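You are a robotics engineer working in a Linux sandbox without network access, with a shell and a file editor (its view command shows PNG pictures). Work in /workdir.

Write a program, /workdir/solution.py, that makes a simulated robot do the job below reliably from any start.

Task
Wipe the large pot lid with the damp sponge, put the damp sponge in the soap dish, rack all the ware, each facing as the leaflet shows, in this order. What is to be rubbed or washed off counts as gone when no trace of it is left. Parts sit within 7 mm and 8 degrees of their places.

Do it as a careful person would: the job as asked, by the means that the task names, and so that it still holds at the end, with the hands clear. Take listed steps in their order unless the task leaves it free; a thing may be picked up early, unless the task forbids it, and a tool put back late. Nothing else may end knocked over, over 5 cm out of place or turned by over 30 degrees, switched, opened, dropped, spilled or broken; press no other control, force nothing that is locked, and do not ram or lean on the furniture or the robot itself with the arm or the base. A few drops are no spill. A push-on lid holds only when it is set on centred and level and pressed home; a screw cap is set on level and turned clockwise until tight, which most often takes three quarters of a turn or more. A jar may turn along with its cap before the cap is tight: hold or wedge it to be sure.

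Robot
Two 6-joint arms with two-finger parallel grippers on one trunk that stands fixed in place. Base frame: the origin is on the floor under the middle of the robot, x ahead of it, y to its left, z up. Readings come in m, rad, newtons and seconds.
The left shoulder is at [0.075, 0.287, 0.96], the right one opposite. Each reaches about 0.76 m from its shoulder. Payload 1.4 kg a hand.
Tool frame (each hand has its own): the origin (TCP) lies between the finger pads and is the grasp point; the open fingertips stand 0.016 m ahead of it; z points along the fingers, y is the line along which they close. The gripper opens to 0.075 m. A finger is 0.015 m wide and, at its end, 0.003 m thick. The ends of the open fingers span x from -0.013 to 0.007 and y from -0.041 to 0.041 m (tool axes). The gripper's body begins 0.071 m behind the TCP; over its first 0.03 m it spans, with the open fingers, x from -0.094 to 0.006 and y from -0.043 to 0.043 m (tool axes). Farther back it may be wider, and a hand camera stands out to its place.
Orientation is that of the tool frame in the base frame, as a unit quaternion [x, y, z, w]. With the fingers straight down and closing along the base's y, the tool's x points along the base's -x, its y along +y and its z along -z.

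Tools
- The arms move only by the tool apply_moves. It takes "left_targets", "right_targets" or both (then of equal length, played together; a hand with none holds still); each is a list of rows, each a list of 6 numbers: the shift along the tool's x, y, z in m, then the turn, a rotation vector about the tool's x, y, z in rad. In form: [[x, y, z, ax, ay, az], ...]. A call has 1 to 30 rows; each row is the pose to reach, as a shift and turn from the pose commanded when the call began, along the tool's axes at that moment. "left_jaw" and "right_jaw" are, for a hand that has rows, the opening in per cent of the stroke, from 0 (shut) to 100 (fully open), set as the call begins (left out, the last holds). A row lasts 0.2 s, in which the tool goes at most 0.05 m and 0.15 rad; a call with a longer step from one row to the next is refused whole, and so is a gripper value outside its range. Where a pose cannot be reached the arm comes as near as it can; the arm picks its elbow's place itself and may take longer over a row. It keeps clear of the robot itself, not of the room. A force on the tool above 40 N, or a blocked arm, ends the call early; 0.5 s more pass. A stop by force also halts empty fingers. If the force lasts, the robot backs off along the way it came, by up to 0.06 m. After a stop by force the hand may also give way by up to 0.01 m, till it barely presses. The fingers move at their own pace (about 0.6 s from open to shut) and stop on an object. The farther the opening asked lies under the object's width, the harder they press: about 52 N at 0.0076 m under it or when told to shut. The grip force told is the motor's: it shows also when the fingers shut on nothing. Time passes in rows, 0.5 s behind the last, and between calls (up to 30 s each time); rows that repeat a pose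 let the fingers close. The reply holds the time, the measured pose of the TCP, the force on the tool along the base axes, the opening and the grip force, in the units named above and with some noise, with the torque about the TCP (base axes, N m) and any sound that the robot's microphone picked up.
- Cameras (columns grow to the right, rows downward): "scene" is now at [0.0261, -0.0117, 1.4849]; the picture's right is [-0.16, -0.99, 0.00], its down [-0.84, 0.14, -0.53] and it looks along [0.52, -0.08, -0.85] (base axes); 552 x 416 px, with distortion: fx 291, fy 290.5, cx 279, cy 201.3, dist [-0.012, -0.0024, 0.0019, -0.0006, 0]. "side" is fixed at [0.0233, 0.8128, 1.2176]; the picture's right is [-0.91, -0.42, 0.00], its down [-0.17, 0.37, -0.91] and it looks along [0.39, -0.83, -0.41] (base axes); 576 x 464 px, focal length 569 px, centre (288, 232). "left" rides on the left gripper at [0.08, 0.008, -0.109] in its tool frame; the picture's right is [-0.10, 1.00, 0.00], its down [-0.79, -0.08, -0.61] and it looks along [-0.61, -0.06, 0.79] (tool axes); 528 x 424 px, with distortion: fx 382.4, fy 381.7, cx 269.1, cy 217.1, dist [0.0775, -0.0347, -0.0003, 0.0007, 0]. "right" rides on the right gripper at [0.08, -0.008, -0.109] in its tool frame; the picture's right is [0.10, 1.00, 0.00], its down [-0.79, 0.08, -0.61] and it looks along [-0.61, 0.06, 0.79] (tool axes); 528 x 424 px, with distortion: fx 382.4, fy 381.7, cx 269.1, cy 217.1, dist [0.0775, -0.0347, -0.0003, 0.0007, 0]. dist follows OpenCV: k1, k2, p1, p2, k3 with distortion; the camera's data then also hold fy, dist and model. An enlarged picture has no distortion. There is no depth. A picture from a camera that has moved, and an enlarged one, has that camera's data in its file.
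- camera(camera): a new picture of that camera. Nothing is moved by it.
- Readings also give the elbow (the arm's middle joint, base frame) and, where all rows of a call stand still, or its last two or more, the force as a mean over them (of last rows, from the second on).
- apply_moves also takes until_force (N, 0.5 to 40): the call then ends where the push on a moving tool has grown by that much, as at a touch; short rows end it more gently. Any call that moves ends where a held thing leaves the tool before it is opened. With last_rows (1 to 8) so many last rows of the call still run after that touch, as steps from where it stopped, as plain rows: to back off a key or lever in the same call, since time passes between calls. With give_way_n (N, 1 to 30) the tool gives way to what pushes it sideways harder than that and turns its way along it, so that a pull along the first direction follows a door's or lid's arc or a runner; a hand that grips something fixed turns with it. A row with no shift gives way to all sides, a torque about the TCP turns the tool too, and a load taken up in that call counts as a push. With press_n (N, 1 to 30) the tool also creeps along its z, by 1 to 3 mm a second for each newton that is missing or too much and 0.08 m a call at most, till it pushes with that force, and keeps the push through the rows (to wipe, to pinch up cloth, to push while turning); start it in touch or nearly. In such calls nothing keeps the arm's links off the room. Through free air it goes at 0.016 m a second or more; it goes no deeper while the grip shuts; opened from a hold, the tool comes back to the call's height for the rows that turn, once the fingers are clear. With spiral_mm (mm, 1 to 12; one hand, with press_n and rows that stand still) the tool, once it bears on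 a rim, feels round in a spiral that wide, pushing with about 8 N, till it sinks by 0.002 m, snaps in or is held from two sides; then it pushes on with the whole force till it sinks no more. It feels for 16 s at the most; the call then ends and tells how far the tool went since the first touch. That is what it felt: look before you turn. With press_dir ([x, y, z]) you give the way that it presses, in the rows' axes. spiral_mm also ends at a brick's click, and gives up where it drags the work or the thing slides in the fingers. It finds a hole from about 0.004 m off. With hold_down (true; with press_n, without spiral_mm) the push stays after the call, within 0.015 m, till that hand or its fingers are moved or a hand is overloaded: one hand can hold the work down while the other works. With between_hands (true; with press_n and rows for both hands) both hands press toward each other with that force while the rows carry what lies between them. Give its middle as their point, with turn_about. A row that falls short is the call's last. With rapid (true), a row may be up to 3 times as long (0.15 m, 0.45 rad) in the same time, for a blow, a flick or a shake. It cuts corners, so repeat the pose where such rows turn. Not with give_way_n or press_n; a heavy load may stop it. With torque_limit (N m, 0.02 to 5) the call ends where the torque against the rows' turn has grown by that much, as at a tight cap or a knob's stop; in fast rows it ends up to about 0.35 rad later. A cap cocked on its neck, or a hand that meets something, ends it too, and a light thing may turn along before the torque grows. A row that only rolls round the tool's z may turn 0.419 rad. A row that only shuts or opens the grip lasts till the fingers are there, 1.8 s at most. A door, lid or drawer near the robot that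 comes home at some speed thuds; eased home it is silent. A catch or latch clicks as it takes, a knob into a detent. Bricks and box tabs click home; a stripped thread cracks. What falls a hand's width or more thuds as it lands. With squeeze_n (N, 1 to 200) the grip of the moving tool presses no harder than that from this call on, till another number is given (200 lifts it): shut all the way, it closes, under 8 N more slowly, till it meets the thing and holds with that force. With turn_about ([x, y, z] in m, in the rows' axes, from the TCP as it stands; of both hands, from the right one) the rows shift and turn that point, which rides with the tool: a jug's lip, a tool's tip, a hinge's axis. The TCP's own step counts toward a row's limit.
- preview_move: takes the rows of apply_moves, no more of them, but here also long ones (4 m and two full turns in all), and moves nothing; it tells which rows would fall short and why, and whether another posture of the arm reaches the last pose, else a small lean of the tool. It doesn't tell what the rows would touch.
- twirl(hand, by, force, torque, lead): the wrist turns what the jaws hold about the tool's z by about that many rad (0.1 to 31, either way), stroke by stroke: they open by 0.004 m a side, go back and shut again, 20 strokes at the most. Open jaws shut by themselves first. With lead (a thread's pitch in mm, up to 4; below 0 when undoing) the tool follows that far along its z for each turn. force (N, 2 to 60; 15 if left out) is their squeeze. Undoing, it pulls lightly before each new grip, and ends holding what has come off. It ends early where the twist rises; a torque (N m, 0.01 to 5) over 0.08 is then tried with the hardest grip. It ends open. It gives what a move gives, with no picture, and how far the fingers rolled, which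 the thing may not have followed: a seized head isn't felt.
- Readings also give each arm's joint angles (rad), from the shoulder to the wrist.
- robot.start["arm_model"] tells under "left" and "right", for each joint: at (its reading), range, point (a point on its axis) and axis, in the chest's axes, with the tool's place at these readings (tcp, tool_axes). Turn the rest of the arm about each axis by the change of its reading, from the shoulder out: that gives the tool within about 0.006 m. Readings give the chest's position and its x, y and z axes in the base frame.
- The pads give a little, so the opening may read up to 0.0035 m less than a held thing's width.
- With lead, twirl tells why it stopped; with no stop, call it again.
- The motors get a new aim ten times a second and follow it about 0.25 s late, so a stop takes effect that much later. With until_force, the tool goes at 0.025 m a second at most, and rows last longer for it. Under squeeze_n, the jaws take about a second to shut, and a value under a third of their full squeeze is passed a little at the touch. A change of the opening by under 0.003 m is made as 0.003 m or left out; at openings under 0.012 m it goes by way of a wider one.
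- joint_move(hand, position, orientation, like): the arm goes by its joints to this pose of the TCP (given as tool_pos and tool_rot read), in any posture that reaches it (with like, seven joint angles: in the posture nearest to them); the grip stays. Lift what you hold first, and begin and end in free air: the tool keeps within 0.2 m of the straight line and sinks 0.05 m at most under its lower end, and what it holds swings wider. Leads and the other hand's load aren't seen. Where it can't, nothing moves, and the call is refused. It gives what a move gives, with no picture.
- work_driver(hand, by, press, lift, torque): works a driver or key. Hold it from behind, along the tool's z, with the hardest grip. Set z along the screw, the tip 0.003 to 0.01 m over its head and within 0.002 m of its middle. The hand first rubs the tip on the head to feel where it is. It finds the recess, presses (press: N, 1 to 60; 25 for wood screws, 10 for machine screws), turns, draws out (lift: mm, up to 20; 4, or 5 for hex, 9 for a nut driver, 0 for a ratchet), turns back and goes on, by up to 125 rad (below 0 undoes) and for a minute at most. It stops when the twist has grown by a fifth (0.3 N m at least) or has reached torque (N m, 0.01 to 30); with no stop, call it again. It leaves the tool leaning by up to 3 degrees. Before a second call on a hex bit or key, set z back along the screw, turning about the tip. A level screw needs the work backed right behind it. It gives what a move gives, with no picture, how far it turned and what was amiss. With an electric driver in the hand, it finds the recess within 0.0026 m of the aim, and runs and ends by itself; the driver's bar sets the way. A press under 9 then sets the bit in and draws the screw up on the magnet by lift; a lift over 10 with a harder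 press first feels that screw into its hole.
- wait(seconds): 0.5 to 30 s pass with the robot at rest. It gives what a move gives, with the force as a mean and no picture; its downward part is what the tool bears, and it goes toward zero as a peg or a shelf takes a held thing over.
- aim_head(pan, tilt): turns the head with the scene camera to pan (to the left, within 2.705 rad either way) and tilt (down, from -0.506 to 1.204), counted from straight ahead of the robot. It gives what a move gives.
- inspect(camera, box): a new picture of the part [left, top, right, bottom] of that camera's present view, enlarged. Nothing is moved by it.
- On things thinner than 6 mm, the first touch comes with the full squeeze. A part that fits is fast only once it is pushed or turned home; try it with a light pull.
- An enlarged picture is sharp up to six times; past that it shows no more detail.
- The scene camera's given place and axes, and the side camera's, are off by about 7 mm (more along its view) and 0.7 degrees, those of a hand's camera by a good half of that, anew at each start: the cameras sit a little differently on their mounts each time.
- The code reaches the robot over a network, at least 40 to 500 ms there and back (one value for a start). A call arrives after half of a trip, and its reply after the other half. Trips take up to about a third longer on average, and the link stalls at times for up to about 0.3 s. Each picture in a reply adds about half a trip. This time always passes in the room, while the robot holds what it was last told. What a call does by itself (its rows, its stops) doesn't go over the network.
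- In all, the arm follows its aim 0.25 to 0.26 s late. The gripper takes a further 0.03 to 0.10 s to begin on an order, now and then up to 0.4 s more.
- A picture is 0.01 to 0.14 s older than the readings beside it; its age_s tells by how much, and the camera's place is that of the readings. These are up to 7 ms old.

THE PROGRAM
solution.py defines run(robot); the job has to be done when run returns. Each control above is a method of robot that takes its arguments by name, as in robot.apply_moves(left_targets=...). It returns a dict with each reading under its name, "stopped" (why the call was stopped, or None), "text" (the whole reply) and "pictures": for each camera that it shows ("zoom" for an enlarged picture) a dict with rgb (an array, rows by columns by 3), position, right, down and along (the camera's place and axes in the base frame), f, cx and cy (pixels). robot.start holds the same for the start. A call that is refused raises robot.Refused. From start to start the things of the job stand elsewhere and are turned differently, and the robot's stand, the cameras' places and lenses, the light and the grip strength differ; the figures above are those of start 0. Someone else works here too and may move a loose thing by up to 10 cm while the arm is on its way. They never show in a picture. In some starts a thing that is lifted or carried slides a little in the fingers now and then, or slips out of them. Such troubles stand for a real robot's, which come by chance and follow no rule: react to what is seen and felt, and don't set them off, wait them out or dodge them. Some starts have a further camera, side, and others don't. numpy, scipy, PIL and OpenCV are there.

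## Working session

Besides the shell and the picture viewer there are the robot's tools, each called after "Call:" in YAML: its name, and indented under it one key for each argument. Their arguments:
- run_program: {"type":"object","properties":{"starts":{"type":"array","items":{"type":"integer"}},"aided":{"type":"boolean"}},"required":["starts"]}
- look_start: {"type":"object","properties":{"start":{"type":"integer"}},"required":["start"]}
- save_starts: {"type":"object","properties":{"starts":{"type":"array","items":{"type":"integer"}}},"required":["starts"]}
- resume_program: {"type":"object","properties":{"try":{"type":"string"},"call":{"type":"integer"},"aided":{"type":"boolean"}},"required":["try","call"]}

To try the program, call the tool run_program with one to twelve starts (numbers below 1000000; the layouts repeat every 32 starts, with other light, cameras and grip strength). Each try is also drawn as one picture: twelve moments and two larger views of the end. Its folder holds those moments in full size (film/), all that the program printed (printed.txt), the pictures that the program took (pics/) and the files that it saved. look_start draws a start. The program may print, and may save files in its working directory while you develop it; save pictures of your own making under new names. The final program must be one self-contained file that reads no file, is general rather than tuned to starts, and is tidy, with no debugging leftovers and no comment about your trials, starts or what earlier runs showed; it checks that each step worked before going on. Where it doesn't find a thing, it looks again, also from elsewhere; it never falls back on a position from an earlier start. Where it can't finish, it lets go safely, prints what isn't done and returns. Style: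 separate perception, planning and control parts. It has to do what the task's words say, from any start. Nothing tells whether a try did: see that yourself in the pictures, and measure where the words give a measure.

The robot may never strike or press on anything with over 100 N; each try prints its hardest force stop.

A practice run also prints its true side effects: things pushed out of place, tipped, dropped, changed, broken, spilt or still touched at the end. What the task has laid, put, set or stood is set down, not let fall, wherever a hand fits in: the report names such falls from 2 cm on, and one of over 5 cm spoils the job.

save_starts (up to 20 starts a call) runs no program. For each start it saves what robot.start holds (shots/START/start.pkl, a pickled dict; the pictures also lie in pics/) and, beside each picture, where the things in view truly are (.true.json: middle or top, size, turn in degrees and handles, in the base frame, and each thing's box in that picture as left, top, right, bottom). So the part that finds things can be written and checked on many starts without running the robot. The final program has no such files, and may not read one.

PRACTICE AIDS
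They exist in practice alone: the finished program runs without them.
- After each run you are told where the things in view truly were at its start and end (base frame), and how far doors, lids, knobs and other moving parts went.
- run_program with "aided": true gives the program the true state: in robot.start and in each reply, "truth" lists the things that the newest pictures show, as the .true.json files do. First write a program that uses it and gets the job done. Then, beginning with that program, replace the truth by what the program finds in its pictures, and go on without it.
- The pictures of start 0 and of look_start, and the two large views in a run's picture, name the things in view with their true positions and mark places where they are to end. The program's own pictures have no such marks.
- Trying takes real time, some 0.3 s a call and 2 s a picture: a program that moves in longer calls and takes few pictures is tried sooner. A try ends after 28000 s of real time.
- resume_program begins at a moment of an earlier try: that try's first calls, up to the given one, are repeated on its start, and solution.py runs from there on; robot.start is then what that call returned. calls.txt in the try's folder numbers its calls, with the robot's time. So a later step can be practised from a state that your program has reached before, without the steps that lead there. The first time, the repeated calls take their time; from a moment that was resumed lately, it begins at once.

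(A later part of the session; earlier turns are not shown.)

```bash
cd /workdir && cmp solution.py dev/clean_060.py; cat src/65_strategy.py; cut -c1-250 runs/060_start187/printed.txt | head -30
```

```text
# ======================================================================================
# Planning: which hand moves what, and in which order
# ======================================================================================

GOOD = 1.7  # the merit from which a plan is taken without looking further


class Site:
    """What is where on the table, and how the arms stand to it."""

    def __init__(self, calibrations):
        self.calibrations = calibrations
        self.drainer, self.home, self.front = None, None, None  # its pose, its first pose, the x of the table's edge
        self.things, self.seats, self.stain_seen, self.mishaps = [], [], False, []

    @property
    def middle(self):
        return self.home[:3, 3]

    @property
    def near_end(self):
        """The sign of the drainer's x at the end that faces the robot."""
        return -np.sign(self.home[0, 0])

    def drainer_is_displaced(self):
        return self.drainer is not None and norm(gap(self.drainer, self.home)[:3]) > 0.043

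    def loose(self, kind):
        return [thing for thing in self.things if thing.kind is kind and thing.seat is None]

    def the(self, kind):
        if not self.loose(kind):
            raise Trouble(f"the {kind.name} is not in sight")
        return self.loose(kind)[0]

    def sponge_is_in_dish(self):
        return any(lies_in(sponge, dish) and not sponge.astray for sponge in self.loose(SPONGE) for dish in self.loose(DISH))

    def open_seats(self):
        return [seat for seat in self.seats if all(thing.seat is not seat for thing in self.things)]

    def racked_parts(self):
        return [part for thing in self.things if thing.seat for part in thing.parts]

    def move_drainer(self, at):
        moved, self.drainer = at @ inverse(self.drainer), at
        for seat in self.seats:
            seat.at, seat.rest = moved @ seat.at, moved @ seat.rest
        for thing in self.things:
            thing.at = thing.seat.rest if thing.seat else thing.at

    def obstacles(self, but=(), more=()):
        """The solids on the table, without some things and with others that are not there yet.

        What stands behind the drainer is left alone, and cups that could topple get a wide berth.
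        """
        things = [thing for thing in self.things + list(more) if thing not in but]
        berths = [drum(thing.kind.radius + 0.002, 0.03, thing.kind.height + 0.005).moved(thing.at)
                  for thing in things if thing.kind in (TUMBLER, CADDY) and not thing.seat]
        behind = block((self.middle[0] + 0.17, 1.3), (-0.9, self.middle[1] + 0.2), (0.0, 0.3))
        return ([behind] + [solid.moved(self.drainer) for solid in DRAINER_SOLIDS]
                + berths + [solid for thing in things for solid in thing.solids])

    def planner(self, hand, but=(), more=()):
        if self.drainer is None:
            solids = [block((0.1, 1.2), (-1.0, 1.0), (-0.1, 0.1))]
        else:
            solids = [block((self.front - 0.02, 1.3), (-1.0, 1.0), (-0.1, -SKIM))] + self.obstacles(but, more)
        return Planner(self.calibrations[hand], [part.moved(self.calibrations[hand].foot()) for part in TRUNK] + solids, self.mishaps)

    def free_spots(self, thing, step, but=(), more=()):
        """Poses on the table where a thing would stand clear, the nearest to it first."""
        (x, y, _), radius = self.middle, thing.kind.radius
        spots = corners(np.arange(self.front + 0.75 * radius, x + 0.1, step), y + np.arange(-0.52, 0.53, step), (0.0,))
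        rings = np.vstack([circle(radius, 0.006, 24), circle(radius / 2, 0.006, 8)])
        spots = spots[clearance(spots[:, None] + rings, self.obstacles((thing, *but), more)) > 0.013]
        return pose(None, spots[np.argsort(norm(spots - thing.at[:3, 3]))])


@dataclass
class Move:
    """A hand, its grasp on a thing, how the thing then hangs in it (both in the thing's frame), and where it goes."""
    merit: float
    hand: str
    thing: Thing
    grasp: np.ndarray
    hold: np.ndarray
    seat: Seat = None


def both(first, second):
    """The merit of two steps, mostly that of the worse."""
    return 0.6 * np.minimum(first, second) + 0.2 * (first + second)


def best_of(moves):
    return max((move for move in moves if move and move.merit > -np.inf), key=lambda move: move.merit, default=None)


def seat_on_table(kind, at):
    return Seat(kind, at, at[2, 3], kind.round)


def way_to_swivel(site, planner, lid, hold, angle):
    """The merit and tool poses of the best way to stand a held lid on its far edge, turn the hand about the knob, and lift it.

    The lid stands aslant, so that the table keeps it from turning along with the hand, and if it can be away from the front.
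    """
    axis, radius, spots = hold[:3, 1], lid.kind.radius, site.free_spots(Thing(BOWL, lid.at), 0.04, (lid,))
    on_edge = spin(axis, np.arctan2(radius, KNOB_MIDDLE) + 0.4 * np.sign(angle)) @ pose(None, radius * np.cross(Z, axis))
    places = (spots[:, None] @ spin(Z, degrees(0, 330, 30)) @ on_edge).reshape(-1, 4, 4)
    ways = shift(0.0, 0.0, [0.04, -0.002, -0.002, -0.002, 0.04]) @ places[:, None] @ swivelled(hold, angle * np.array([0, 0, 0.5, 1, 1]))
    clear = clearance(carried(shift(0.0, 0.0, 0.01) @ places, np.vstack(lid.kind.parts)[::2]), planner.solids) > 0.012
    scores = np.where(clear, merits(planner, ways, 2 * KNOB_RADIUS) - 3 * np.maximum(site.front + 0.1 - places[:, 0, 3], 0.0), -np.inf)
    return scores.max(), ways[scores.argmax()]


def prospects(site, thing, places, seat, more=()):
    """For each pose at which a thing might lie, the best move that takes it from there to a seat, or None."""
    handling, spins, found = HANDLING[thing.kind], spins_of(thing.kind), [None] * len(places)
    if len(places) and toppled(places[0]):
        handling, spins = RIGHTING[thing.kind], spins[slant(places[0] @ spins) < 0.55]
    for hand in HANDS:
        planner = site.planner(hand, (thing,), more)
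        for grasp, hold, cost in zip(handling.grasps, handling.holds, handling.costs):
            turns = spins[(planner.ease(places[:, None] @ spins @ grasp) > 0).any(0)]
            seating = ways_to_seat(planner, seat, turns @ hold)[0] if len(turns) else np.zeros(0)
            if (angle := swivel_in(thing.kind, hold)) and np.isfinite(seating).any():
                seating = np.minimum(seating, way_to_swivel(site, planner, thing, grasp, angle)[0])
            turns, seating = turns[seating > -np.inf], seating[seating > -np.inf]
            if len(turns):
                turned_to = places[:, None] @ turns
                scores = both(merits(planner, ways_to_take(turned_to @ grasp), handling.jaw), seating) - cost - slant(turned_to)
                found = [best_of([old, Move(row.max(), hand, thing, turns[row.argmax()] @ grasp, turns[row.argmax()] @ hold, seat)])
                         for old, row in zip(found, scores)]
    return found


def direct_move(site, thing, seat):
    return prospects(site, thing, thing.at[None], seat)[0]


def within_reach(site, thing, places):
    """Those of these poses that a hand reaches in a grasp in which it can take the thing."""
    handling, reached = (RIGHTING if toppled(thing.at) else HANDLING)[thing.kind], np.zeros(len(places), bool)
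    for hand in HANDS:
        planner, grasps = site.planner(hand, (thing,)), spins_of(thing.kind)[:, None] @ handling.grasps
        for k in np.flatnonzero(np.isfinite(merits(planner, ways_to_take(thing.at @ grasps), handling.jaw)).any(0)):
            reached |= (planner.ease(places[:, None] @ grasps[:, k]) > 0).any(1)
    return places[reached]


def plan_moves(site, things, seat):
    """The moves that bring one of these things to a seat: one, or two by way of a free spot; none if there is no way."""
    direct = best_of(direct_move(site, thing, seat) for thing in things)
    plans = [[direct]] if direct else []
    for thing in things:
        if plans and worth(plans[-1]) > GOOD:
            break
        places = site.free_spots(thing, 0.04)
        if not thing.kind.round:
            places = (places[:, None] @ spin(Z, degrees(0, 135, 45))).reshape(-1, 4, 4)
        if toppled(thing.at):
            places = (places[:60:4, None] @ on_side(thing.kind, degrees(0, 330, 30))).reshape(-1, 4, 4)
        places = within_reach(site, thing, places)
        ahead = [(move, at) for move, at in zip(prospects(site, thing, places, seat), places) if move]
        ahead.sort(key=lambda found: -found[0].merit)
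        for k, (second, at) in enumerate(ahead[::2] + ahead[1::2]):
            first = direct_move(site, thing, seat_on_table(thing.kind, at))
            plans = sorted(plans + [[first, second]] * bool(first), key=worth)
            if first and first.merit > min(second.merit, 2.0) or k >= (7 if plans else 40):
                break
    return max(plans, key=worth, default=[])


def worth(moves):
    return min(move.merit for move in moves) - 0.4 * (len(moves) - 1)


def righting_moves(site, stray):
    """The moves that stand a thing that has gone astray on a free spot; a toppled cup may first have to be laid otherwise."""
    seats, direct = [seat_on_table(stray.kind, spot) for spot in site.free_spots(stray, 0.07)[:24]], None
    for seat in seats:
        direct = best_of([direct, direct_move(site, stray, seat)])
        if direct and direct.merit > GOOD:
            return [direct]
    plans = [moves for seat in seats[:12:3] if toppled(stray.at) and (moves := plan_moves(site, [stray], seat))]
    return max(plans + [[direct]] * bool(direct), key=worth, default=[])


def access(site, seat, more=()):
    """How well any hand can get at a seat, from -2 (not at all) up to GOOD."""
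    handling, best = HANDLING[seat.kind], -2.0
    for hand in HANDS:
        planner = site.planner(hand, more=more)
        for k in np.argsort(handling.costs):
            best = max(best, ways_to_seat(planner, seat, handling.holds[k:k + 1])[0][0] - handling.costs[k])
            if best > GOOD:
                return GOOD
    return best


def next_moves(site, things):
    """The moves that bring one of these things to the first seat that can be filled well, and without barring the way to another.

    What has gone astray is first stood on the table.
    """
    plans, seats = [], [seat for seat in site.open_seats() if any(thing.kind is seat.kind for thing in things)]
    for thing in things:
        if moves := thing.astray and righting_moves(site, thing):
            plans.append((worth(moves), moves))
            if worth(moves) > 1.0:
                return moves
    for seat in seats:
        if moves := plan_moves(site, [thing for thing in things if thing.kind is seat.kind and not thing.astray], seat):
            filled = [Thing(seat.kind, seat.rest, seat)]
            harms = [access(site, other) - after for other in seats if other is not seat
                     for after in [access(site, other, filled)] if after < GOOD]
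            if worth(moves) > GOOD and max(harms, default=0.0) < 0.15:
                return moves
            gain_by_waiting = max(access(site, seat) - worth(moves), 0.0)
            plans.append((GOOD - gain_by_waiting - 3 * max(harms, default=0.0), moves))
    return max(plans, key=lambda plan: plan[0], default=(0.0, []))[1]


# ----- drawing the drainer nearer, and pushing it back

GYRATION, LONGEST_SHOVE = 0.18, 0.045  # how widely the drainer's weight is spread on the table; how far it is slid in one go


@dataclass
class Shove:
    """The fingers pull or push the drainer at `y` till its middle has slid by `slide` along its x; it turns as it goes."""
    y: float
    slide: float

    @property
    def effect(self):
        turn = spin(Z, -self.slide * self.y / GYRATION ** 2 / 2)
        return turn @ shift(self.slide, 0.0, 0.0) @ turn


def in_the_way(site, shove):
    floor = carried(site.drainer @ shove.effect, corners(np.linspace(-TRAY_X, TRAY_X, 20), np.linspace(-TRAY_Y, TRAY_Y, 32), (0.006,)))
    return [thing for thing in site.things if not thing.seat and clearance(floor, thing.solids) < 0.008]


def way_to_shove(site, shove):
    """The hand for the first stretch of a shove and its poses (clear of the drainer, ready, at the end), or None.

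    To pull, the fingers stand behind the nearest wire; to push, they lean toward the tray's wall.
    """
    sense, stretch = np.sign(shove.slide), replace(shove, slide=np.clip(shove.slide, -LONGEST_SHOVE, LONGEST_SHOVE))
    pushing = sense != site.near_end
    x, z, leans = (TRAY_X + 0.012, 0.028, degrees(18, 54, 6)[::-1]) if pushing else (SLOTS[0][0], WIRE_Z - 0.004, degrees(0, 30, 6))
    leans, rolls = np.repeat(leans, 2), np.tile([np.pi / 2, -np.pi / 2], len(leans))
    ready = tool_pose((site.near_end * x - 0.01 * sense, shove.y, z), np.arccos(-site.near_end), leans, rolls)
    ways = site.drainer @ np.stack([ready @ shift(0.0, 0.0, -0.06), ready, stretch.effect @ shift(0.009 * sense, 0.0, 0.0) @ ready], 1)
    scores = np.array([merits(planner, ways[:, :1 + pushing], 0.0) + 3 * np.minimum(planner.ease(ways).min(-1), 0.2)
                       for planner in map(site.planner, HANDS)]) - 2 * np.abs(leans - leans[0])
    side, best = np.unravel_index(scores.argmax(), scores.shape)
    return (HANDS[side], *ways[best]) if scores.max() > 0.5 else None


def plan_pull(site):
    """The pull, if any, that brings all seats well within reach.  It costs merit if it has to be undone, or if ware is in its way."""
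    slides, best, chosen = np.arange(0.115 - norm(gap(site.drainer, site.home)[:3]), 0.005, -0.007)[::-1], -np.inf, None
    for pull in [None] + [Shove(y, site.near_end * slide) for slide in slides for y in (0.075, 0.12, 0.168)]:
        after, cost = copy(site), 0.0
        if pull:
            after.drainer = site.drainer @ pull.effect
            cost = 0.2 + 6 * abs(pull.slide) + 2 * abs(heading(pull.effect)) if way_to_shove(site, pull) else np.inf
            cost += sum(1.0 if thing.kind in WARE else np.inf for thing in in_the_way(site, pull))
        after.things, merit = [], -cost - 1.5 * after.drainer_is_displaced()
        filled = [Thing(seat.kind, seat.rest, seat) for seat in seats_in(after.drainer)]
        for k, thing in enumerate(filled):
            if merit > best:
                lack = GOOD - access(after, thing.seat, filled[:min(k, len(SLOTS))])
                merit -= lack + 2 * lack ** 2
        if merit > best:
            best, chosen = merit, pull
    return chosen


def move_clear_of(site, pull, thing):
    """A move that takes a thing well out of the way of a pull."""
    spots = site.free_spots(thing, 0.05)
    spots = spots[DRAINER_SOLIDS[0].moved(site.drainer @ pull.effect).distance(spots[:, :3, 3]) > 0.1]
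    return best_of(direct_move(site, thing, seat_on_table(thing.kind, spot)) for spot in spots[:24])


def plan_push(site):
    """The next push toward the drainer's first pose.  Loaded, it is walked back end by end, and stops short of what stands behind."""
    ends = corners((site.near_end * TRAY_X,), (-0.19, 0.19), (0.0,))
    lags = (carried(inverse(site.drainer) @ site.home, ends) - ends)[:, 0] + 0.015 * site.near_end
    y, lag = max(zip(ends[:, 1], lags), key=lambda end: -site.near_end * end[1])
    return Shove(y, lag / (1 + (y / GYRATION) ** 2))


# ----- wiping

WIPE_ARC, WIPE_SWING, WIPE_SLOPE = np.radians(20), np.radians(23), np.radians(14)


@dataclass
class WipePlan:
    """Where the lid is to lie, with x toward the wiping hand; how that holds the sponge, and the other the knob."""
    merit: float
    wiper: str
    holder: str
    at: np.ndarray
    hold: np.ndarray
    knob_grasp: np.ndarray

    def stroke(self, angles, height):
        return shift(0.0, 0.0, height) @ self.at @ sponge_on_dome(angles, WIPE_SLOPE) @ self.hold

    def aside(self, distance):
        """Where the wiping hand waits."""
        return self.stroke(0.0, 0.06) @ shift(0.0, 0.0, -distance)

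    def on_knob(self, angles):
        return self.at @ spin(Z, angles) @ self.knob_grasp


def wipe_plan(site, wiper, holder, hold, places, costs):
    """The best plan to wipe the lid at one of these poses with this hold on the sponge, or None."""
    moved = site.loose(LARGE_LID) + site.loose(SPONGE)
    wiping, holding = site.planner(wiper, moved), site.planner(holder, moved)
    grasps, swings = spin(Z, degrees(150, 210, 15)) @ BY_KNOB.grasps[1], np.array([-WIPE_SWING, 0.0, WIPE_SWING])
    local = WipePlan(0.0, wiper, holder, np.eye(4), hold, grasps[:, None])
    strokes = np.concatenate([local.stroke(np.array([-WIPE_ARC, 0.0, WIPE_ARC]), 0.0), [local.aside(0.04)]])
    ways = places[:, None, None] @ np.concatenate([ways_to_take(grasps)[:, :-2], local.on_knob(swings)], 1)
    near = (wiping.ease(places[:, None] @ strokes).min(-1) > 0) & (holding.ease(ways).min(-1).max(-1) > 0)
    held = merits(holding, ways[near], BY_KNOB.jaw) - [0.3, 0.1, 0.0, 0.1, 0.3]
    scores = both(merits(wiping, places[near, None] @ strokes, 0.04), held.max(-1, initial=-np.inf)) - costs[near]
    for k in np.argsort(-scores)[:np.isfinite(scores).sum()]:
        plan = WipePlan(scores[k], wiper, holder, places[near][k], hold, grasps[held[k].argmax()])
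        other = [solid for q in holding.calibration.joints(plan.on_knob(swings))[0] for solid in arm_solids(holding.calibration, q, 0.046)]
        if Planner(wiping.calibration, other).room(plan.at @ strokes, hand_points(0.04)).min() > 0.018:
            return plan
    return None


def covers(at, sponge):
    """Whether the large lid, laid at this pose, would come too near the sponge."""
    return clearance(carried(at, np.vstack([circle(r, 0.006) for r in (0.04, LARGE_LID.radius)])), sponge.solids) < 0.01


def plan_wipe(site):
    """Where and how to wipe; it costs merit if the lid has to be moved for it, or the sponge."""
    lid, sponge = site.the(LARGE_LID), site.the(SPONGE)
    spots = np.concatenate([[shift(*lid.at[:2, 3], 0.0)], site.free_spots(lid, 0.02, (sponge,))])
    costs, headings = 0.3 * (np.arange(len(spots)) > 0) + 0.6 * covers(spots, sponge), spin(Z, degrees(0, 345, 15))
    places, costs = (spots[:, None] @ headings).reshape(-1, 4, 4), np.repeat(costs, len(headings))
    holds = HANDLING[SPONGE].grasps[[5, 6, 4]]
    plan = best_of(wipe_plan(site, wiper, holder, hold, places, costs + 0.4 * k)
                   for wiper, holder in (HANDS, HANDS[::-1]) for k, hold in enumerate(holds))
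    if plan is None:
        raise Trouble("there is no room for both hands at the lid")
    return plan


def move_aside(site, sponge, plan):
    """A move that takes the sponge out of the lid's way, to where it can be taken again."""
    lid, moves = Thing(LARGE_LID, plan.at), []
    for spot in site.free_spots(sponge, 0.03, more=(lid,))[:24]:
        for at in spot @ spin(Z, degrees(0, 135, 45)):
            onward = prospects(site, sponge, at[None], seat_on_dome(lid, heading(plan.at)), (lid,))[0]
            move = onward and direct_move(site, sponge, seat_on_table(SPONGE, at))
            if move:
                moves.append(replace(move, merit=both(move.merit, onward.merit)))
        if moves and best_of(moves).merit > 2.0:
            break
    return best_of(moves)


def grip_for_wiping(site, sponge, plan):
    """The move by which the wiping hand takes the sponge, where it lies, in its hold for wiping; or None."""
    grasps = spins_of(SPONGE) @ plan.hold
    scores = merits(site.planner(plan.wiper, (sponge,)), ways_to_take(sponge.at @ grasps), STROKE)
    return best_of(Move(score, plan.wiper, sponge, grasp, grasp) for score, grasp in zip(scores, grasps))


Trouble: there is no room for both hands at the lid.
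Trouble: there is no room for both hands at the lid.
Trouble: there is no room for both hands at the lid.
Trouble: there is no room for both hands at the lid.
Trouble: there is no room for both hands at the lid.
Trouble: there is no room for both hands at the lid.
Trouble: there is no room for both hands at the lid.
Trouble: there is no room for both hands at the lid.
Not done: wiping the large lid; putting the sponge in the soap dish; racking a large lid; racking a small lid; racking a plate; racking a plate; racking a plate; racking a tumbler; racking a tumbler; racking a tumbler; racking a bowl; racking a bowl;
```

```bash
cd /workdir && cat src/90_job.py; cat dev/lids.py; cat dev/cupends.py; cat dev/off.py; cat dev/dry.py
```

```text
# ======================================================================================
# The job
# ======================================================================================

class Wiping:
    """One hand holds the large lid by its knob and turns it, the other rubs it with the sponge."""

    def __init__(self, handler, plan):
        self.handler, self.plan, self.swing = handler, plan, 0.0
        self.wiper, self.holder = handler.arms[plan.wiper], handler.arms[plan.holder]
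        self.lid, self.sponge = handler.site.the(LARGE_LID), handler.site.the(SPONGE)
        plan.at = shift(*self.lid.at[:2, 3], 0.0) @ spin(Z, heading(plan.at))

    def knob_move(self):
        grasp = spin(Z, heading(self.plan.at) + self.swing - heading(self.lid.at)) @ self.plan.knob_grasp
        return Move(0.0, self.plan.holder, self.lid, grasp, grasp)

    def take_up(self):
        """Take the sponge, by way of a rest on the lid if it cannot be taken in the right hold where it lies; then the knob."""
        handler, site, plan = self.handler, self.handler.site, self.plan
        move = grip_for_wiping(site, self.sponge, plan)
        if move is None or move.merit < GOOD:
            handler.carry(*plan_moves(site, [self.sponge], seat_on_dome(self.lid, heading(plan.at)))[:1])
            handler.park(plan.holder)
            move = grip_for_wiping(site, self.sponge, plan)
        if move is None:
            raise Trouble("the sponge is not yet where the wiping hand can take it")
        handler.take(move)
        self.wiper.in_hand = inverse(plan.hold)
        handler.go(plan.wiper, plan.aside(0.12))
        handler.grasp(self.knob_move())

    def swing_to(self, angle):
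        self.holder.follow(self.plan.on_knob(np.linspace(self.swing, angle, 5)[1:]), 0.1)
        self.holder.settle(0.002)
        self.swing = angle

    def turn_lid(self, facing):
        """Turn the lid, stroke by stroke, until this angle of it faces the wiping hand."""
        left = np.angle(np.exp(1j * (heading(self.plan.at) - facing - heading(self.lid.at))))
        while abs(left) > 0.04:
            stroke = np.clip(self.swing + left, -WIPE_SWING, WIPE_SWING) - self.swing
            if abs(stroke) > 0.04:
                self.swing_to(self.swing + stroke)
                left, self.lid.at = left - stroke, self.plan.at @ spin(Z, heading(self.lid.at) + stroke - heading(self.plan.at))
            else:
                self.holder.grip(BY_KNOB.release)
                self.holder.held = None
                self.swing_to(-self.swing)
                self.handler.look_closely(self.plan.holder, self.lid, 0.02)
                self.holder.follow([self.lid.at @ self.knob_move().grasp])
                if not self.handler.shut_on(self.knob_move()):
                    raise Trouble("the knob is not in the fingers")
        self.handler.check_grip(self.plan.holder)

    def rub(self, depth):
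        plan = self.plan
        self.wiper.follow([plan.stroke(0.0, 0.025), plan.stroke(0.0, 0.004)], 0.15)
        there_and_back = WIPE_ARC * np.array([0.0] + 2 * [0.5, 1.0, 0.5, 0.0, -0.5, -1.0, -0.5, 0.0])
        rubbed = self.wiper.follow(plan.stroke(there_and_back, -depth), 0.11)
        TRACE("rubbed", self.wiper, self.sponge)
        self.wiper.follow([plan.stroke(0.0, 0.025)], 0.15)
        self.handler.check_grip(plan.wiper)
        if not rubbed:
            raise Trouble("the sponge was stopped on the lid")

    def clean(self):
        """Rub along the stain and beyond its ends; while any of it shows, all round the lid."""
        along, around = [(degrees(-45, 45, 45), 0.008), (degrees(-66, 66, 44), 0.011)], [(degrees(-160, 160, 40), 0.011)]
        for rounds in [along] * self.handler.site.stain_seen + [around]:
            for facings, depth in rounds:
                now = np.angle(np.exp(1j * (heading(self.plan.at) - heading(self.lid.at))))
                for facing in facings if now < 0 else facings[::-1]:
                    self.turn_lid(facing)
                    self.rub(depth)
                self.wiper.follow([self.plan.aside(0.08)], 0.15)
                TRACE("seen", is_clean(self.holder.look(), self.lid, self.holder.at))
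            if is_clean(self.holder.look(), self.lid, self.holder.at):
                return
        raise Trouble("the stain does not come off")

    def finish(self):
        self.handler.let_go(self.plan.holder, self.holder.at @ shift(0.0, 0.0, -0.06))
        self.handler.park(self.plan.holder)


class Job(Handler):
    def __init__(self, robot):
        super().__init__(robot)
        self.wiped = False
        self.troubles = (Trouble, robot.Refused, ValueError, cv2.error)  # the last two: a fit or search had nothing to work on

    def recover(self):
        """Empty the hands, get them clear and look again."""
        for _ in range(3):
            try:
                self.free_hands()
                return self.site.drainer is None or self.survey()
            except self.troubles as trouble:
                print(f"More trouble: {trouble}.")
                TRACE("trouble", trouble)
        raise Trouble("the hands do not get clear")

    def attempt(self, step, tries):
        """Do a step; after trouble, recover and start it anew."""
        for _ in range(tries):
            try:
                step()
                return True
            except self.troubles as trouble:
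                print(f"Trouble: {trouble}.")
                TRACE("trouble", trouble)
                self.recover()
        return False

    def get_ready(self):
        self.park()
        self.find_drainer()
        self.survey()
        for hand in HANDS:
            self.calibrate(hand)
        if missing_from(self.site.things):
            self.survey()

    def wipe_lid(self):
        site = self.site
        if site.the(LARGE_LID).astray:
            self.carry(*righting_moves(site, site.the(LARGE_LID)))
            self.survey()
        lid, sponge, plan = site.the(LARGE_LID), site.the(SPONGE), plan_wipe(site)
        TRACE("wipe", plan)
        if covers(plan.at, sponge):
            self.carry(move_aside(site, sponge, plan))
        if norm(gap(plan.at, lid.at)[:2]) > 0.001:
            self.carry(direct_move(site, lid, seat_on_table(LARGE_LID, plan.at)))
            self.survey()
            if norm(gap(plan.at, site.the(LARGE_LID).at)[:2]) > 0.015:
                raise Trouble("the large lid is not where it was put")
        wiping = Wiping(self, plan)
        wiping.take_up()
        wiping.clean()
        self.wiped = True
        wiping.finish()
        seat = seat_in_dish(site.the(DISH))
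        if ways_to_seat(self.planner(plan.wiper), seat, plan.hold[None])[0][0] < GOOD:
            seat = seat_on_dome(wiping.lid, heading(plan.at))
        self.put(plan.wiper, seat)
        if seat.host.kind is DISH:
            self.survey()

    def put_sponge_away(self):
        """Bring the sponge into the dish; there, set it nearer the middle if it is off."""
        site = self.site
        for _ in range(3):
            sponge, seat = site.the(SPONGE), seat_in_dish(site.the(DISH))
            if not site.sponge_is_in_dish():
                self.carry(*plan_moves(site, [sponge], seat)[:1])
            elif move := not is_centred(sponge, seat.host) and direct_move(site, sponge, seat):
                self.carry(move)
            else:
                return
            self.survey()
        if not site.sponge_is_in_dish():
            raise Trouble("the sponge is not in the soap dish")

    def shove_drainer(self, shove):
        TRACE("pull", shove)
        way = way_to_shove(self.site, shove)
        if way is None:
            raise Trouble("no hand gets at the drainer to slide it")
        (hand, clear, ready, end), arm = way, self.arms[way[0]]
        self.go(hand, clear, 0.0)
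        arm.settle()
        if got_there := arm.feel(ready) < 0.008:
            arm.drag(end)
            TRACE("drawn", arm)
            arm.follow([nudged(arm.at, 0.006 * gap(ready, end) / norm(gap(ready, end)))], 0.03)
        arm.follow([arm.at @ shift(0.0, 0.0, -0.06)], 0.04)
        if not got_there:
            raise Trouble("the fingers do not get at the drainer")

    def draw_drainer_near(self):
        """Where seats are at the edge of the arms' reach, make room for the drainer and slide it nearer."""
        for _ in range(10):
            pull = plan_pull(self.site)
            if pull is None:
                return
            if moves := next_moves(self.site, [thing for thing in self.site.things if thing.astray and thing.kind in WARE]):
                self.carry(moves[0])
            elif ware := in_the_way(self.site, pull):
                self.carry(move_clear_of(self.site, pull, ware[0]))
            else:
                self.shove_drainer(pull)
            self.survey()
            TRACE("checkpoint", pull)

    def push_drainer_back(self):
        for _ in range(6):
            if self.site.drainer_is_displaced():
                self.shove_drainer(plan_push(self.site))
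                self.survey()
                TRACE("checkpoint", None)

    def rack_one(self, move):
        self.carry(move)
        self.survey(move.thing if move.seat.racked else None)

    def rack_ware(self):
        self.attempt(self.draw_drainer_near, 6)
        tries = {(kind, astray): 8 if astray else 4 + 3 * kind.count for kind in WARE for astray in (False, True)}
        while moves := next_moves(self.site, [thing for kind in WARE for thing in self.site.loose(kind) if tries[kind, thing.astray]]):
            tries[moves[0].thing.kind, moves[0].thing.astray] -= 1
            self.attempt(lambda: self.rack_one(moves[0]), 1)
            TRACE("checkpoint", moves[0])
        self.attempt(self.push_drainer_back, 4)

    def left_undone(self):
        site = self.site
        return (["wiping the large lid"] * (not self.wiped) + ["putting the sponge in the soap dish"] * (not site.sponge_is_in_dish())
                + [f"racking a {seat.kind.name}" for seat in site.open_seats()] + ["racking the ware"] * (not site.seats)
                + [f"seating a {thing.kind.name} properly" for thing in site.things if thing.askew]
                + ["pushing the drainer back"] * bool(site.drainer_is_displaced()))

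    def do(self):
        if (self.attempt(self.get_ready, 3) and self.attempt(lambda: self.wiped or self.wipe_lid(), 8)
                and self.attempt(self.put_sponge_away, 4)):
            self.rack_ware()
            if not self.site.sponge_is_in_dish():
                self.attempt(self.put_sponge_away, 4)


def run(robot):
    job = Job(robot)
    try:
        job.do()
    except job.troubles as trouble:
        print(f"Giving up: {trouble}.")
    undone = job.left_undone()
    print(f"Not done: {'; '.join(undone)}." if undone else "The job is done.")
import sys, glob, os
from PIL import Image, ImageDraw
tiles = []
for run in sorted(glob.glob(f'/workdir/runs/{sys.argv[1]}_*')):
    calls = [(int(l.split()[0]), float(l.split()[1]), l.split()[3]) for l in open(run + '/calls.txt') if l[0].isdigit()]
    pics = [c for c in calls if c[2] in ('camera', 'inspect')]
    ins = [k for k, c in enumerate(pics) if c[2] == 'inspect']
    gaps = [(pics[b][1] - pics[a][1], b) for a, b in zip(ins, ins[1:]) if pics[b][1] > 200]
    after = max(gaps)[1]
    for k in range(after, len(pics) - 1):
        if [p[2] for p in pics[k - 3:k + 1]] == ['camera'] * 3 + ['inspect'] and pics[k + 1][1] - pics[k][1] > 3 and pics[k][0] == pics[k - 1][0] + 1:
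            break
    f = sorted((p for p in glob.glob(f'{run}/pics/*.png') if '/000_' not in p), key=lambda p: int(os.path.basename(p).split('_')[0]))[k - 3:]
    im = Image.open(f[0]).convert('RGB').resize((400, 321))
    ImageDraw.Draw(im).text((4, 4), f'{os.path.basename(run)} {pics[k-3][1]:.0f}s', fill=(255, 0, 0))
    tiles.append(im)
out = Image.new('RGB', (1600, 321 * ((len(tiles) + 3) // 4)))
for k, t in enumerate(tiles):
    out.paste(t, (400 * (k % 4), 321 * (k // 4)))
out.save('/workdir/pics/lids.png')
import sys, glob, os, cv2, numpy as np
tiles=[]
for b in sys.argv[1:]:
  for run in sorted(glob.glob(f'/workdir/runs/{b}_*')):
    fs=sorted(glob.glob(run+'/pics/*_zoom.png'),key=lambda p:int(os.path.basename(p).split('_')[0]))[-20:]
    best=(0,None,None)
    for f in fs:
        im=cv2.imread(f);t=cv2.GaussianBlur(np.log(im.astype(np.float32)+5),(0,0),2)@[0.5,0.5,-1]
        d=cv2.distanceTransform(np.pad((t>np.percentile(t,60)+0.45).astype(np.uint8),1),cv2.DIST_L2,3)
        a=(d>0.6*d.max()).sum()*d.max()
        if d.max()>12 and a>best[0]: best=(a,im,np.argwhere(d>0.6*d.max()).mean(0))
    if best[1] is None: print('none',run);continue
    y,x=best[2];t=cv2.getRectSubPix(best[1],(200,200),(float(x),float(y)))
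    cv2.putText(t,os.path.basename(run),(2,14),0,0.5,(0,0,255),1);tiles.append(t)
while len(tiles)%8: tiles.append(tiles[0]*0)
cv2.imwrite('/workdir/pics/m.png',np.vstack([np.hstack(tiles[i:i+8]) for i in range(0,len(tiles),8)]))
from sol import *
import pickle,time,json,sys,types
import sol as _s
np.set_printoptions(precision=2,suppress=True,linewidth=200)
L=pickle.load(open('/workdir/dev/layouts.pkl','rb'));K={k.name:k for k in KINDS}
ST=pickle.load(open('/workdir/shots/0/start.pkl','rb'));FR=pickle.load(open('/workdir/dev/fronts.pkl','rb'))
Kind.__repr__=lambda s:s.name
class R: start=ST;Refused=KeyError
def world(s):
    w=Job(R);t=w.site;t.drainer=L[s][0];t.front=FR[s];t.things=[Thing(K[n],at) for n,at in L[s][1]];t.seats=seats_in(t.drainer);t.home=t.drainer
    for h,a in w.arms.items(): a.q=a.aim=a.calibration.joints(PARKED[h])[0]
    return w
_m=types.ModuleType('solx');sys.modules['solx']=_m
_m.__dict__.update({k:v for k,v in _s.__dict__.items() if isinstance(v,type)});_m._kind=lambda n:K[n]
def load(p): return pickle.load(open('/workdir/runs/'+p+'.pkl','rb'))[1]
def pic(run,name):
    p=json.load(open(f'/workdir/runs/{run}/pics/{name}.json'));p['rgb']=cv2.imread(f'/workdir/runs/{run}/pics/{name}.png')[:,:,::-1];return View(p)
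def dots(im,v,P,c,k=1,r=1):
    for u in v.project(P)[0]: cv2.circle(im,(int((u[0]+.5)*k*16-8),int((u[1]+.5)*k*16-8)),int(16*r),c,-1,cv2.LINE_AA,4)
def lean_of(g): return round(float(np.degrees(angle_between(g[:3,2],-Z))))
import glob,os
def names(run,cam):
    return sorted((int(os.path.basename(f).split('_')[0]),os.path.basename(f)[:-5]) for f in glob.glob(f'/workdir/runs/{run}/pics/*_{cam}.json'))
def handpic(w,run,name):
    h=name.split('_')[1];v=pic(run,name);c=w.arms[h].calibration
    q=backward(h,v.told@inverse(c.nominal_mount))[0];v.at=c.tool(q)@c.mount();v.q=q;return v
def surveys(run):
    "groups of consecutive scene zooms"
    ns=[n for n in names(run,'zoom')];gs=[]
    for k,n in ns:
        if gs and gs[-1][-1][0]==k-1: gs[-1].append((k,n))
        else: gs.append([(k,n)])
    return [[n for _,n in g] for g in gs if len(g)>8]
def mosaic(w,run,group,area=None):
    vs=[pic(run,n) for n in group]
    for v in vs: v.at=w.scene.at@inverse(w.scene.told)@v.told
    if area is None: area=w.site.drainer[:3,3]+corners((-0.4,0.26),(-0.7,0.7),(0.0,0.09))
    return overhead_view(vs,area)
def unpacked(d):
    v = View.__new__(View); v.rgb = cv2.imdecode(d['jpg'], 1); v.hidden = cv2.imdecode(d['hidden'], 0); v.focal, v.centre, v.at = d['focal'], d['centre'], d['at']
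    v.height, v.width = v.hidden.shape; v.told = v.at; v.smooth = cv2.GaussianBlur(v.rgb.astype(np.float32), (0, 0), 0.7); return v
def drawn(view, models, colours=None):
    im = view.rgb[:, :, ::-1].copy()
    for k, (edges, at) in enumerate(models):
        at = inverse(at) @ view.at; _, p, n = edges(view, at)
        for u in view.project(p[::2], at)[0]: cv2.circle(im, (int(u[0] * 16), int(u[1] * 16)), 10, colours[k] if colours else (0, 0, 255), -1, cv2.LINE_AA, 4)
    return im
def sheet(ims,cols,name='m'):
    h,w=ims[0].shape[:2];ims=[cv2.resize(i,(w,h)) for i in ims]
    while len(ims)%cols: ims.append(ims[0]*0)
    cv2.imwrite('/workdir/pics/%s.png'%name,np.vstack([np.hstack(ims[i:i+cols]) for i in range(0,len(ims),cols)]))
class Refused(Exception): pass
# dry run of the planning for whole layouts
from off import *
def ap(m,o):
    if m is None: o.append('NONE');raise Trouble('none')
    o.append('%s%s:%s%.1f'%(m.thing.kind.name.replace('large ','L').replace('small ','S')[:4],'' if m.seat.racked else '>',m.hand[0],m.merit)+('/%d'%lean_of(m.hold) if m.thing.kind in LIDS else ''))
    m.thing.at=m.seat.at;m.thing.seat=m.seat if m.seat.racked else None
mode=sys.argv[1]
for s in [int(x) for x in sys.argv[2:]] or range(32):
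    w=world(s);site=w.site;o=[];t0=time.time()
    lid,sp,dish=site.the(LARGE_LID),site.the(SPONGE),site.the(DISH)
    try:
        plan=plan_wipe(site);o.append('W%.1f@%d,%d/%d/%d'%(plan.merit,*(100*plan.at[:2,3]),np.degrees(heading(plan.at)),lean_of(plan.hold)))
        if covers(plan.at,sp): ap(move_aside(site,sp,plan),o)
        if norm(gap(plan.at,lid.at)[:2])>0.001: ap(direct_move(site,lid,seat_on_table(LARGE_LID,plan.at)),o)
        m=grip_for_wiping(site,sp,plan)
        if m is None or m.merit<GOOD:
            for x in plan_moves(site,[sp],seat_on_dome(lid,heading(plan.at))) or [None]: ap(x,o)
            m=grip_for_wiping(site,sp,plan)
        o.append('grip%.1f'%(m.merit if m else -9))
        d=ways_to_seat(site.planner(plan.wiper,(sp,)),seat_in_dish(dish),plan.hold[None])[0][0]
        if d<GOOD:
            sp.at=seat_on_dome(lid,heading(plan.at)).at;o.append('rest')
            for x in plan_moves(site,[sp],seat_in_dish(dish)) or [None]: ap(x,o)
        else: o.append('dish%.1f'%d)
    except Trouble as e: o.append('!!'+str(e))
    sp.at=seat_in_dish(dish).at;o.append('(%.0fs)'%(time.time()-t0))
    if mode=='all':
        def shove(d):
            h,*wy=way_to_shove(site,d);o.append('SHOVE%.0f,%.0f%s/%d'%(d.slide*1000,d.y*1000,h[0],lean_of(wy[0])))
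            site.move_drainer(site.drainer@replace(d,slide=np.clip(d.slide,-.045,.045)).effect);o.append('[%d,%d,%d]'%(*(1000*site.drainer[:2,3]),np.degrees(heading(site.drainer))))
        while d:=plan_pull(site):
            if ware:=in_the_way(site,d):
                m=move_clear_of(site,d,ware[0]);ap(m,o);o.append('%d,%d'%tuple(100*m.seat.at[:2,3]))
            else: shove(d)
        o.append('(%.0fs)'%(time.time()-t0))
        for _ in range(30):
            moves=next_moves(site,[t for k in WARE for t in site.loose(k)])
            if not moves: break
            ap(moves[0],o)
        try:
            while site.drainer_is_displaced(): shove(plan_push(site))
        except Trouble as e: o.append(str(e)+str(plan_push(site)))
        o.append('LEFT %s'%[x.kind.name for x in site.open_seats()] if site.open_seats() else 'ok')
    print(s,' '.join(o),'%.0fs'%(time.time()-t0),flush=True)
```

```bash
cd /workdir && ls runs/060_start187 | head; ls runs/060_start187/pics | wc -l; ls runs/060_start187/pics | grep png | head -70 | tr '\n' ' '; cat src/80_workplace.py
```

```text
calls.txt
film
film.png
pics
printed.txt
solution.py
316
000_left.png 000_right.png 000_scene.png 000_side.png 004_scene.png 005_zoom.png 006_zoom.png 007_zoom.png 008_zoom.png 009_zoom.png 010_zoom.png 011_zoom.png 012_zoom.png 014_zoom.png 015_zoom.png 016_zoom.png 017_zoom.png 018_zoom.png 019_zoom.png 020_zoom.png 021_zoom.png 022_zoom.png 023_zoom.png 025_zoom.png 028_left.png 031_left.png 034_left.png 037_left.png 041_left.png 045_left.png 049_left.png 054_right.png 057_right.png 060_right.png 062_right.png 066_right.png 069_right.png 073_right.png 079_zoom.png 080_zoom.png 081_zoom.png 082_zoom.png 083_zoom.png 085_zoom.png 086_zoom.png 087_zoom.png 088_zoom.png 089_zoom.png 090_zoom.png 091_zoom.png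 092_zoom.png 093_zoom.png 094_zoom.png 098_zoom.png 099_zoom.png 100_zoom.png 101_zoom.png 102_zoom.png 103_zoom.png 104_zoom.png 105_zoom.png 106_zoom.png 107_zoom.png 108_zoom.png 109_zoom.png 110_zoom.png 111_zoom.png 112_zoom.png 116_zoom.png 117_zoom.png # ======================================================================================
# Control: moving among the things, and keeping track of them
# ======================================================================================

TABLE_HEIGHT = 0.742
PARKED = {"left": tool_pose((0.2, 0.55, 0.24), 1.0), "right": tool_pose((0.17, -0.58, 0.24), -1.1)}


class Workplace:
    """Keeps the site up to date and brings the arms to poses in it."""

    def __init__(self, robot):
        self.robot, self.scene = robot, None
        self.lost = []  # the kind of each thing that has been looked for in vain
        self.orderly = None  # the last view from above in which nothing was seen astray
        self.refuted = []  # poses at which a hand's camera has not found what seemed to lie there
        self.arms = {hand: Arm(robot, hand, shift(0.0, 0.0, -TABLE_HEIGHT)) for hand in HANDS}
        self.site = Site({hand: arm.calibration for hand, arm in self.arms.items()})

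    # ----- moves

    def planner(self, hand):
        """A planner that also knows the other arm as it stands, and what that holds."""
        other = self.arms[HANDS[1 - HANDS.index(hand)]]
        planner = self.site.planner(hand, [arm.held for arm in self.arms.values()],
                                    [Thing(other.held.kind, other.at @ other.in_hand)] if other.held else [])
        planner.solids += arm_solids(other.calibration, other.q, other.opening)
        return planner

    def go(self, hand, T, jaw=None):
        """Travel to a tool pose, clear of everything."""
        arm, planner = self.arms[hand], self.planner(hand)
        body = hand_points(arm.opening if arm.held else max(arm.opening, jaw or 0.0))
        if arm.held:
            body = np.vstack([body] + [carried(arm.in_hand, solid.hull()) for solid in arm.held.kind.solids])
        arm.anchor()
        if planner.ease(T) < -0.1 or planner.room(T, body) < -0.004:
            raise Trouble(f"the {hand} hand cannot get there")
        arm.travel(planner.route(arm.aim, arm.calibration.joints(T)[0], body), jaw)

    def park(self, *hands):
        for hand in hands or sorted(HANDS, key=lambda hand: -self.arms[hand].at[2, 3]):
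            if not self.arms[hand].held and norm(gap(self.arms[hand].at, PARKED[hand])[:3]) > 0.05:
                self.go(hand, PARKED[hand])

    # ----- the scene camera

    def enlarged(self, box):
        view = View(self.robot.inspect(camera="scene", box=box)["pictures"]["zoom"])
        view.at = self.scene.at @ inverse(self.scene.told) @ view.told
        return view

    def overhead(self, area):
        """A sharp view of an area, joined from enlarged pictures of the scene camera."""
        return overhead_view([self.enlarged(box) for box in zoom_boxes(self.scene, area, 4)], area)

    def around(self, point):
        """An enlarged picture of the scene camera about a point, with the arms masked out."""
        view = self.enlarged(zoom_boxes(self.scene, point + circle(0.07), 4)[0])
        for arm in self.arms.values():
            view.hide([solid.hull() for solid in arm_solids(arm.calibration, arm.q, arm.opening)])
        return view

    def find_drainer(self):
        """Fix the world frame on the drainer."""
        self.scene = View(self.robot.camera(camera="scene")["pictures"]["scene"])
        site, found = self.site, locate_drainer(self.scene)
        if found is None:
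            raise Trouble("the drainer is not in sight")
        level = shift(0.0, 0.0, -found[2, 3])
        self.scene.at = level @ self.scene.told
        view = self.overhead(carried(level @ found, corners((-0.16, 0.16), (-0.24, 0.24), (0.0, 0.07))))
        upright = shift(*found[:2, 3], 0.0) @ spin(Z, heading(found))
        fit = fit_pose([view], drainer_edges, inverse(level @ found) @ view.at, inverse(upright) @ view.at,
                       (0.02, 0.015), (6, 4, 3, 2, 2, 2), True)
        found = inverse(level) @ view.at @ inverse(fit.at)
        site.drainer = shift(*found[:2, 3], 0.0) @ spin(Z, heading(found))
        self.scene.at = site.drainer @ inverse(found) @ self.scene.told
        site.home, site.front, site.seats = site.drainer, table_front(self.scene, site.drainer), seats_in(site.drainer)
        for arm in self.arms.values():
            arm.calibration.base = shift(0.0, 0.0, -found[2, 3])

    def search(self, view):
        """Add the missing things that a picture shows.

        The large lid's x is turned to its stain.  In the dish the sponge lies higher, and its foot is lost in shade.
        """
        site, view = self.site, view.without(self.site.racked_parts(), 1)
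        for thing in find_things(view, site.drainer, site.things):
            site.things.append(thing)
            if thing.kind is LARGE_LID:
                stain = find_stain(view, thing)
                thing.at, site.stain_seen = thing.at @ spin(Z, stain or 0.0), stain is not None
        if site.sponge_is_in_dish():
            place = site.the(SPONGE).at[:3, 3]
            place[:] = *view.on_level(view.project(place)[0], DISH.height / 2)[:2], DISH_FLOOR

    def look_around(self):
        """Search the table from above with the hands' cameras until nothing is missing."""
        for hand in HANDS:
            for x, y in ((0.05, 0.42), (-0.2, 0.45), (-0.24, 0.15)):
                planner = self.planner(hand)
                tools = viewpoints(planner, [self.site.middle + [x, -SIDE[hand] * y, 0.0]], 0.045)
                if len(tools) and missing_from(self.site.things):
                    self.go(hand, loftiest(planner, tools), STROKE)
                    view = self.arms[hand].look()
                    self.search(view)
                    TRACE("survey", view, True)
            self.park(hand)

    def search_strays(self, view, expected):
        """Look, where the table has changed, for fallen things: those newly missing, or found far from where they were expected."""
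        site = self.site
        spots = site.middle + corners(np.arange(-0.38, 0.26, 0.025), np.arange(-0.66, 0.66, 0.025), (0.0,))
        moved = [thing for thing in site.things
                 if not thing.seat and not any(old.kind is thing.kind and not old.astray and alike(old.at, thing.at) for old in expected)]
        missing = missing_from(site.things + [Thing(kind, None) for kind in self.lost])
        for kind, found in [(thing.kind, thing) for thing in moved] + [(kind, None) for kind in missing]:
            others = [thing for thing in site.things if thing is not found]
            relief = Relief([carried(site.drainer, part) for part in DRAINER_WHITE + DRAINER_DARK]
                            + [solid.hull() for thing in others for solid in thing.solids])
            bare = view.without([part for thing in others if thing.kind in (kind, *CUPS) for part in thing.parts], 3)
            for thing in others:
                erase_edges(bare, thing)
            score, at = find_stray(bare, self.orderly, kind, relief, spots, self.refuted)
            TRACE("stray", bare, kind, None, score, at, found)
            if score > (edge_scores([bare], thing_edges(kind), found.at)[0] + 0.05 if found else 0.45):
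                site.things = others + [Thing(kind, at, astray=at[2, 2] < 0.997 or at[2, 3] > 0.004)]

    def survey(self, just_racked=None):
        """Find anew the drainer and all that is not in it, and see whether the thing just racked is in its seat."""
        self.park()
        site, expected = self.site, self.site.things
        view = self.overhead(site.middle + corners((-0.42, 0.26), (-0.7, 0.7), (0.0, 0.09)))
        site.move_drainer(sight_drainer_from_above(view, site.drainer, site.racked_parts()))
        doubtful = just_racked if just_racked and not is_seated(view, just_racked.seat, site.things) else None
        site.things = [thing for thing in site.things if thing.seat and thing is not doubtful]
        self.search(view)
        for seat in site.open_seats():
            if seat.kind in missing_from(site.things) and self.orderly and is_seated(view, seat, site.things, 0.55):
                site.things.append(Thing(seat.kind, seat.rest, seat))
        if self.orderly:
            self.search_strays(view.without(site.racked_parts(), 1), expected)
        for cup in site.loose(CADDY):
            if is_end_for_end(view, cup.at, expected):
                cup.at, cup.astray = cup.at @ end_for_end(CADDY), True
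        TRACE("survey", view, not doubtful)
        if not any(thing.astray for thing in site.things):
            self.orderly = view
        if all(arm.calibration.mount_fit for arm in self.arms.values()):
            if missing_from(site.things) not in ([], self.lost):
                self.look_around()
            if doubtful and doubtful.kind in missing_from(site.things):
                site.things.append(replace(doubtful, askew=True))
            self.lost = missing_from(site.things)

    # ----- the hands' cameras

    def sight(self, hand, view, search):
        """Improve an arm's calibration by a picture that shows the drainer."""
        arm, expected = self.arms[hand], inverse(self.site.drainer) @ view.at
        fit = sight_drainer(view, expected, search and len(arm.calibration.sightings) < 2) or search and sight_drainer(view, expected, True)
        TRACE("sighted", arm, view, fit)
        if fit:
            arm.calibration.add(arm.q, fit, self.site.drainer)

    def calibrate(self, hand):
        arm, views, visited = self.arms[hand], [], []
        while len(arm.calibration.sightings) < 7 or not arm.calibration.mount_fit:
            if len(views) > 16:
                raise Trouble(f"the {hand} camera does not make out the drainer")
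            self.go(hand, looking_pose(self.planner(hand), self.site.drainer, visited), STROKE)
            visited.append(arm.q)
            views.append(arm.look())
            self.sight(hand, views[-1], True)
            if len(views) > 3 and not arm.calibration.mount_fit:
                arm.calibration.mount_fit = sight_fingers(views, arm.opening, arm.calibration.nominal_mount)
                arm.calibration.solve()
        self.park(hand)
```

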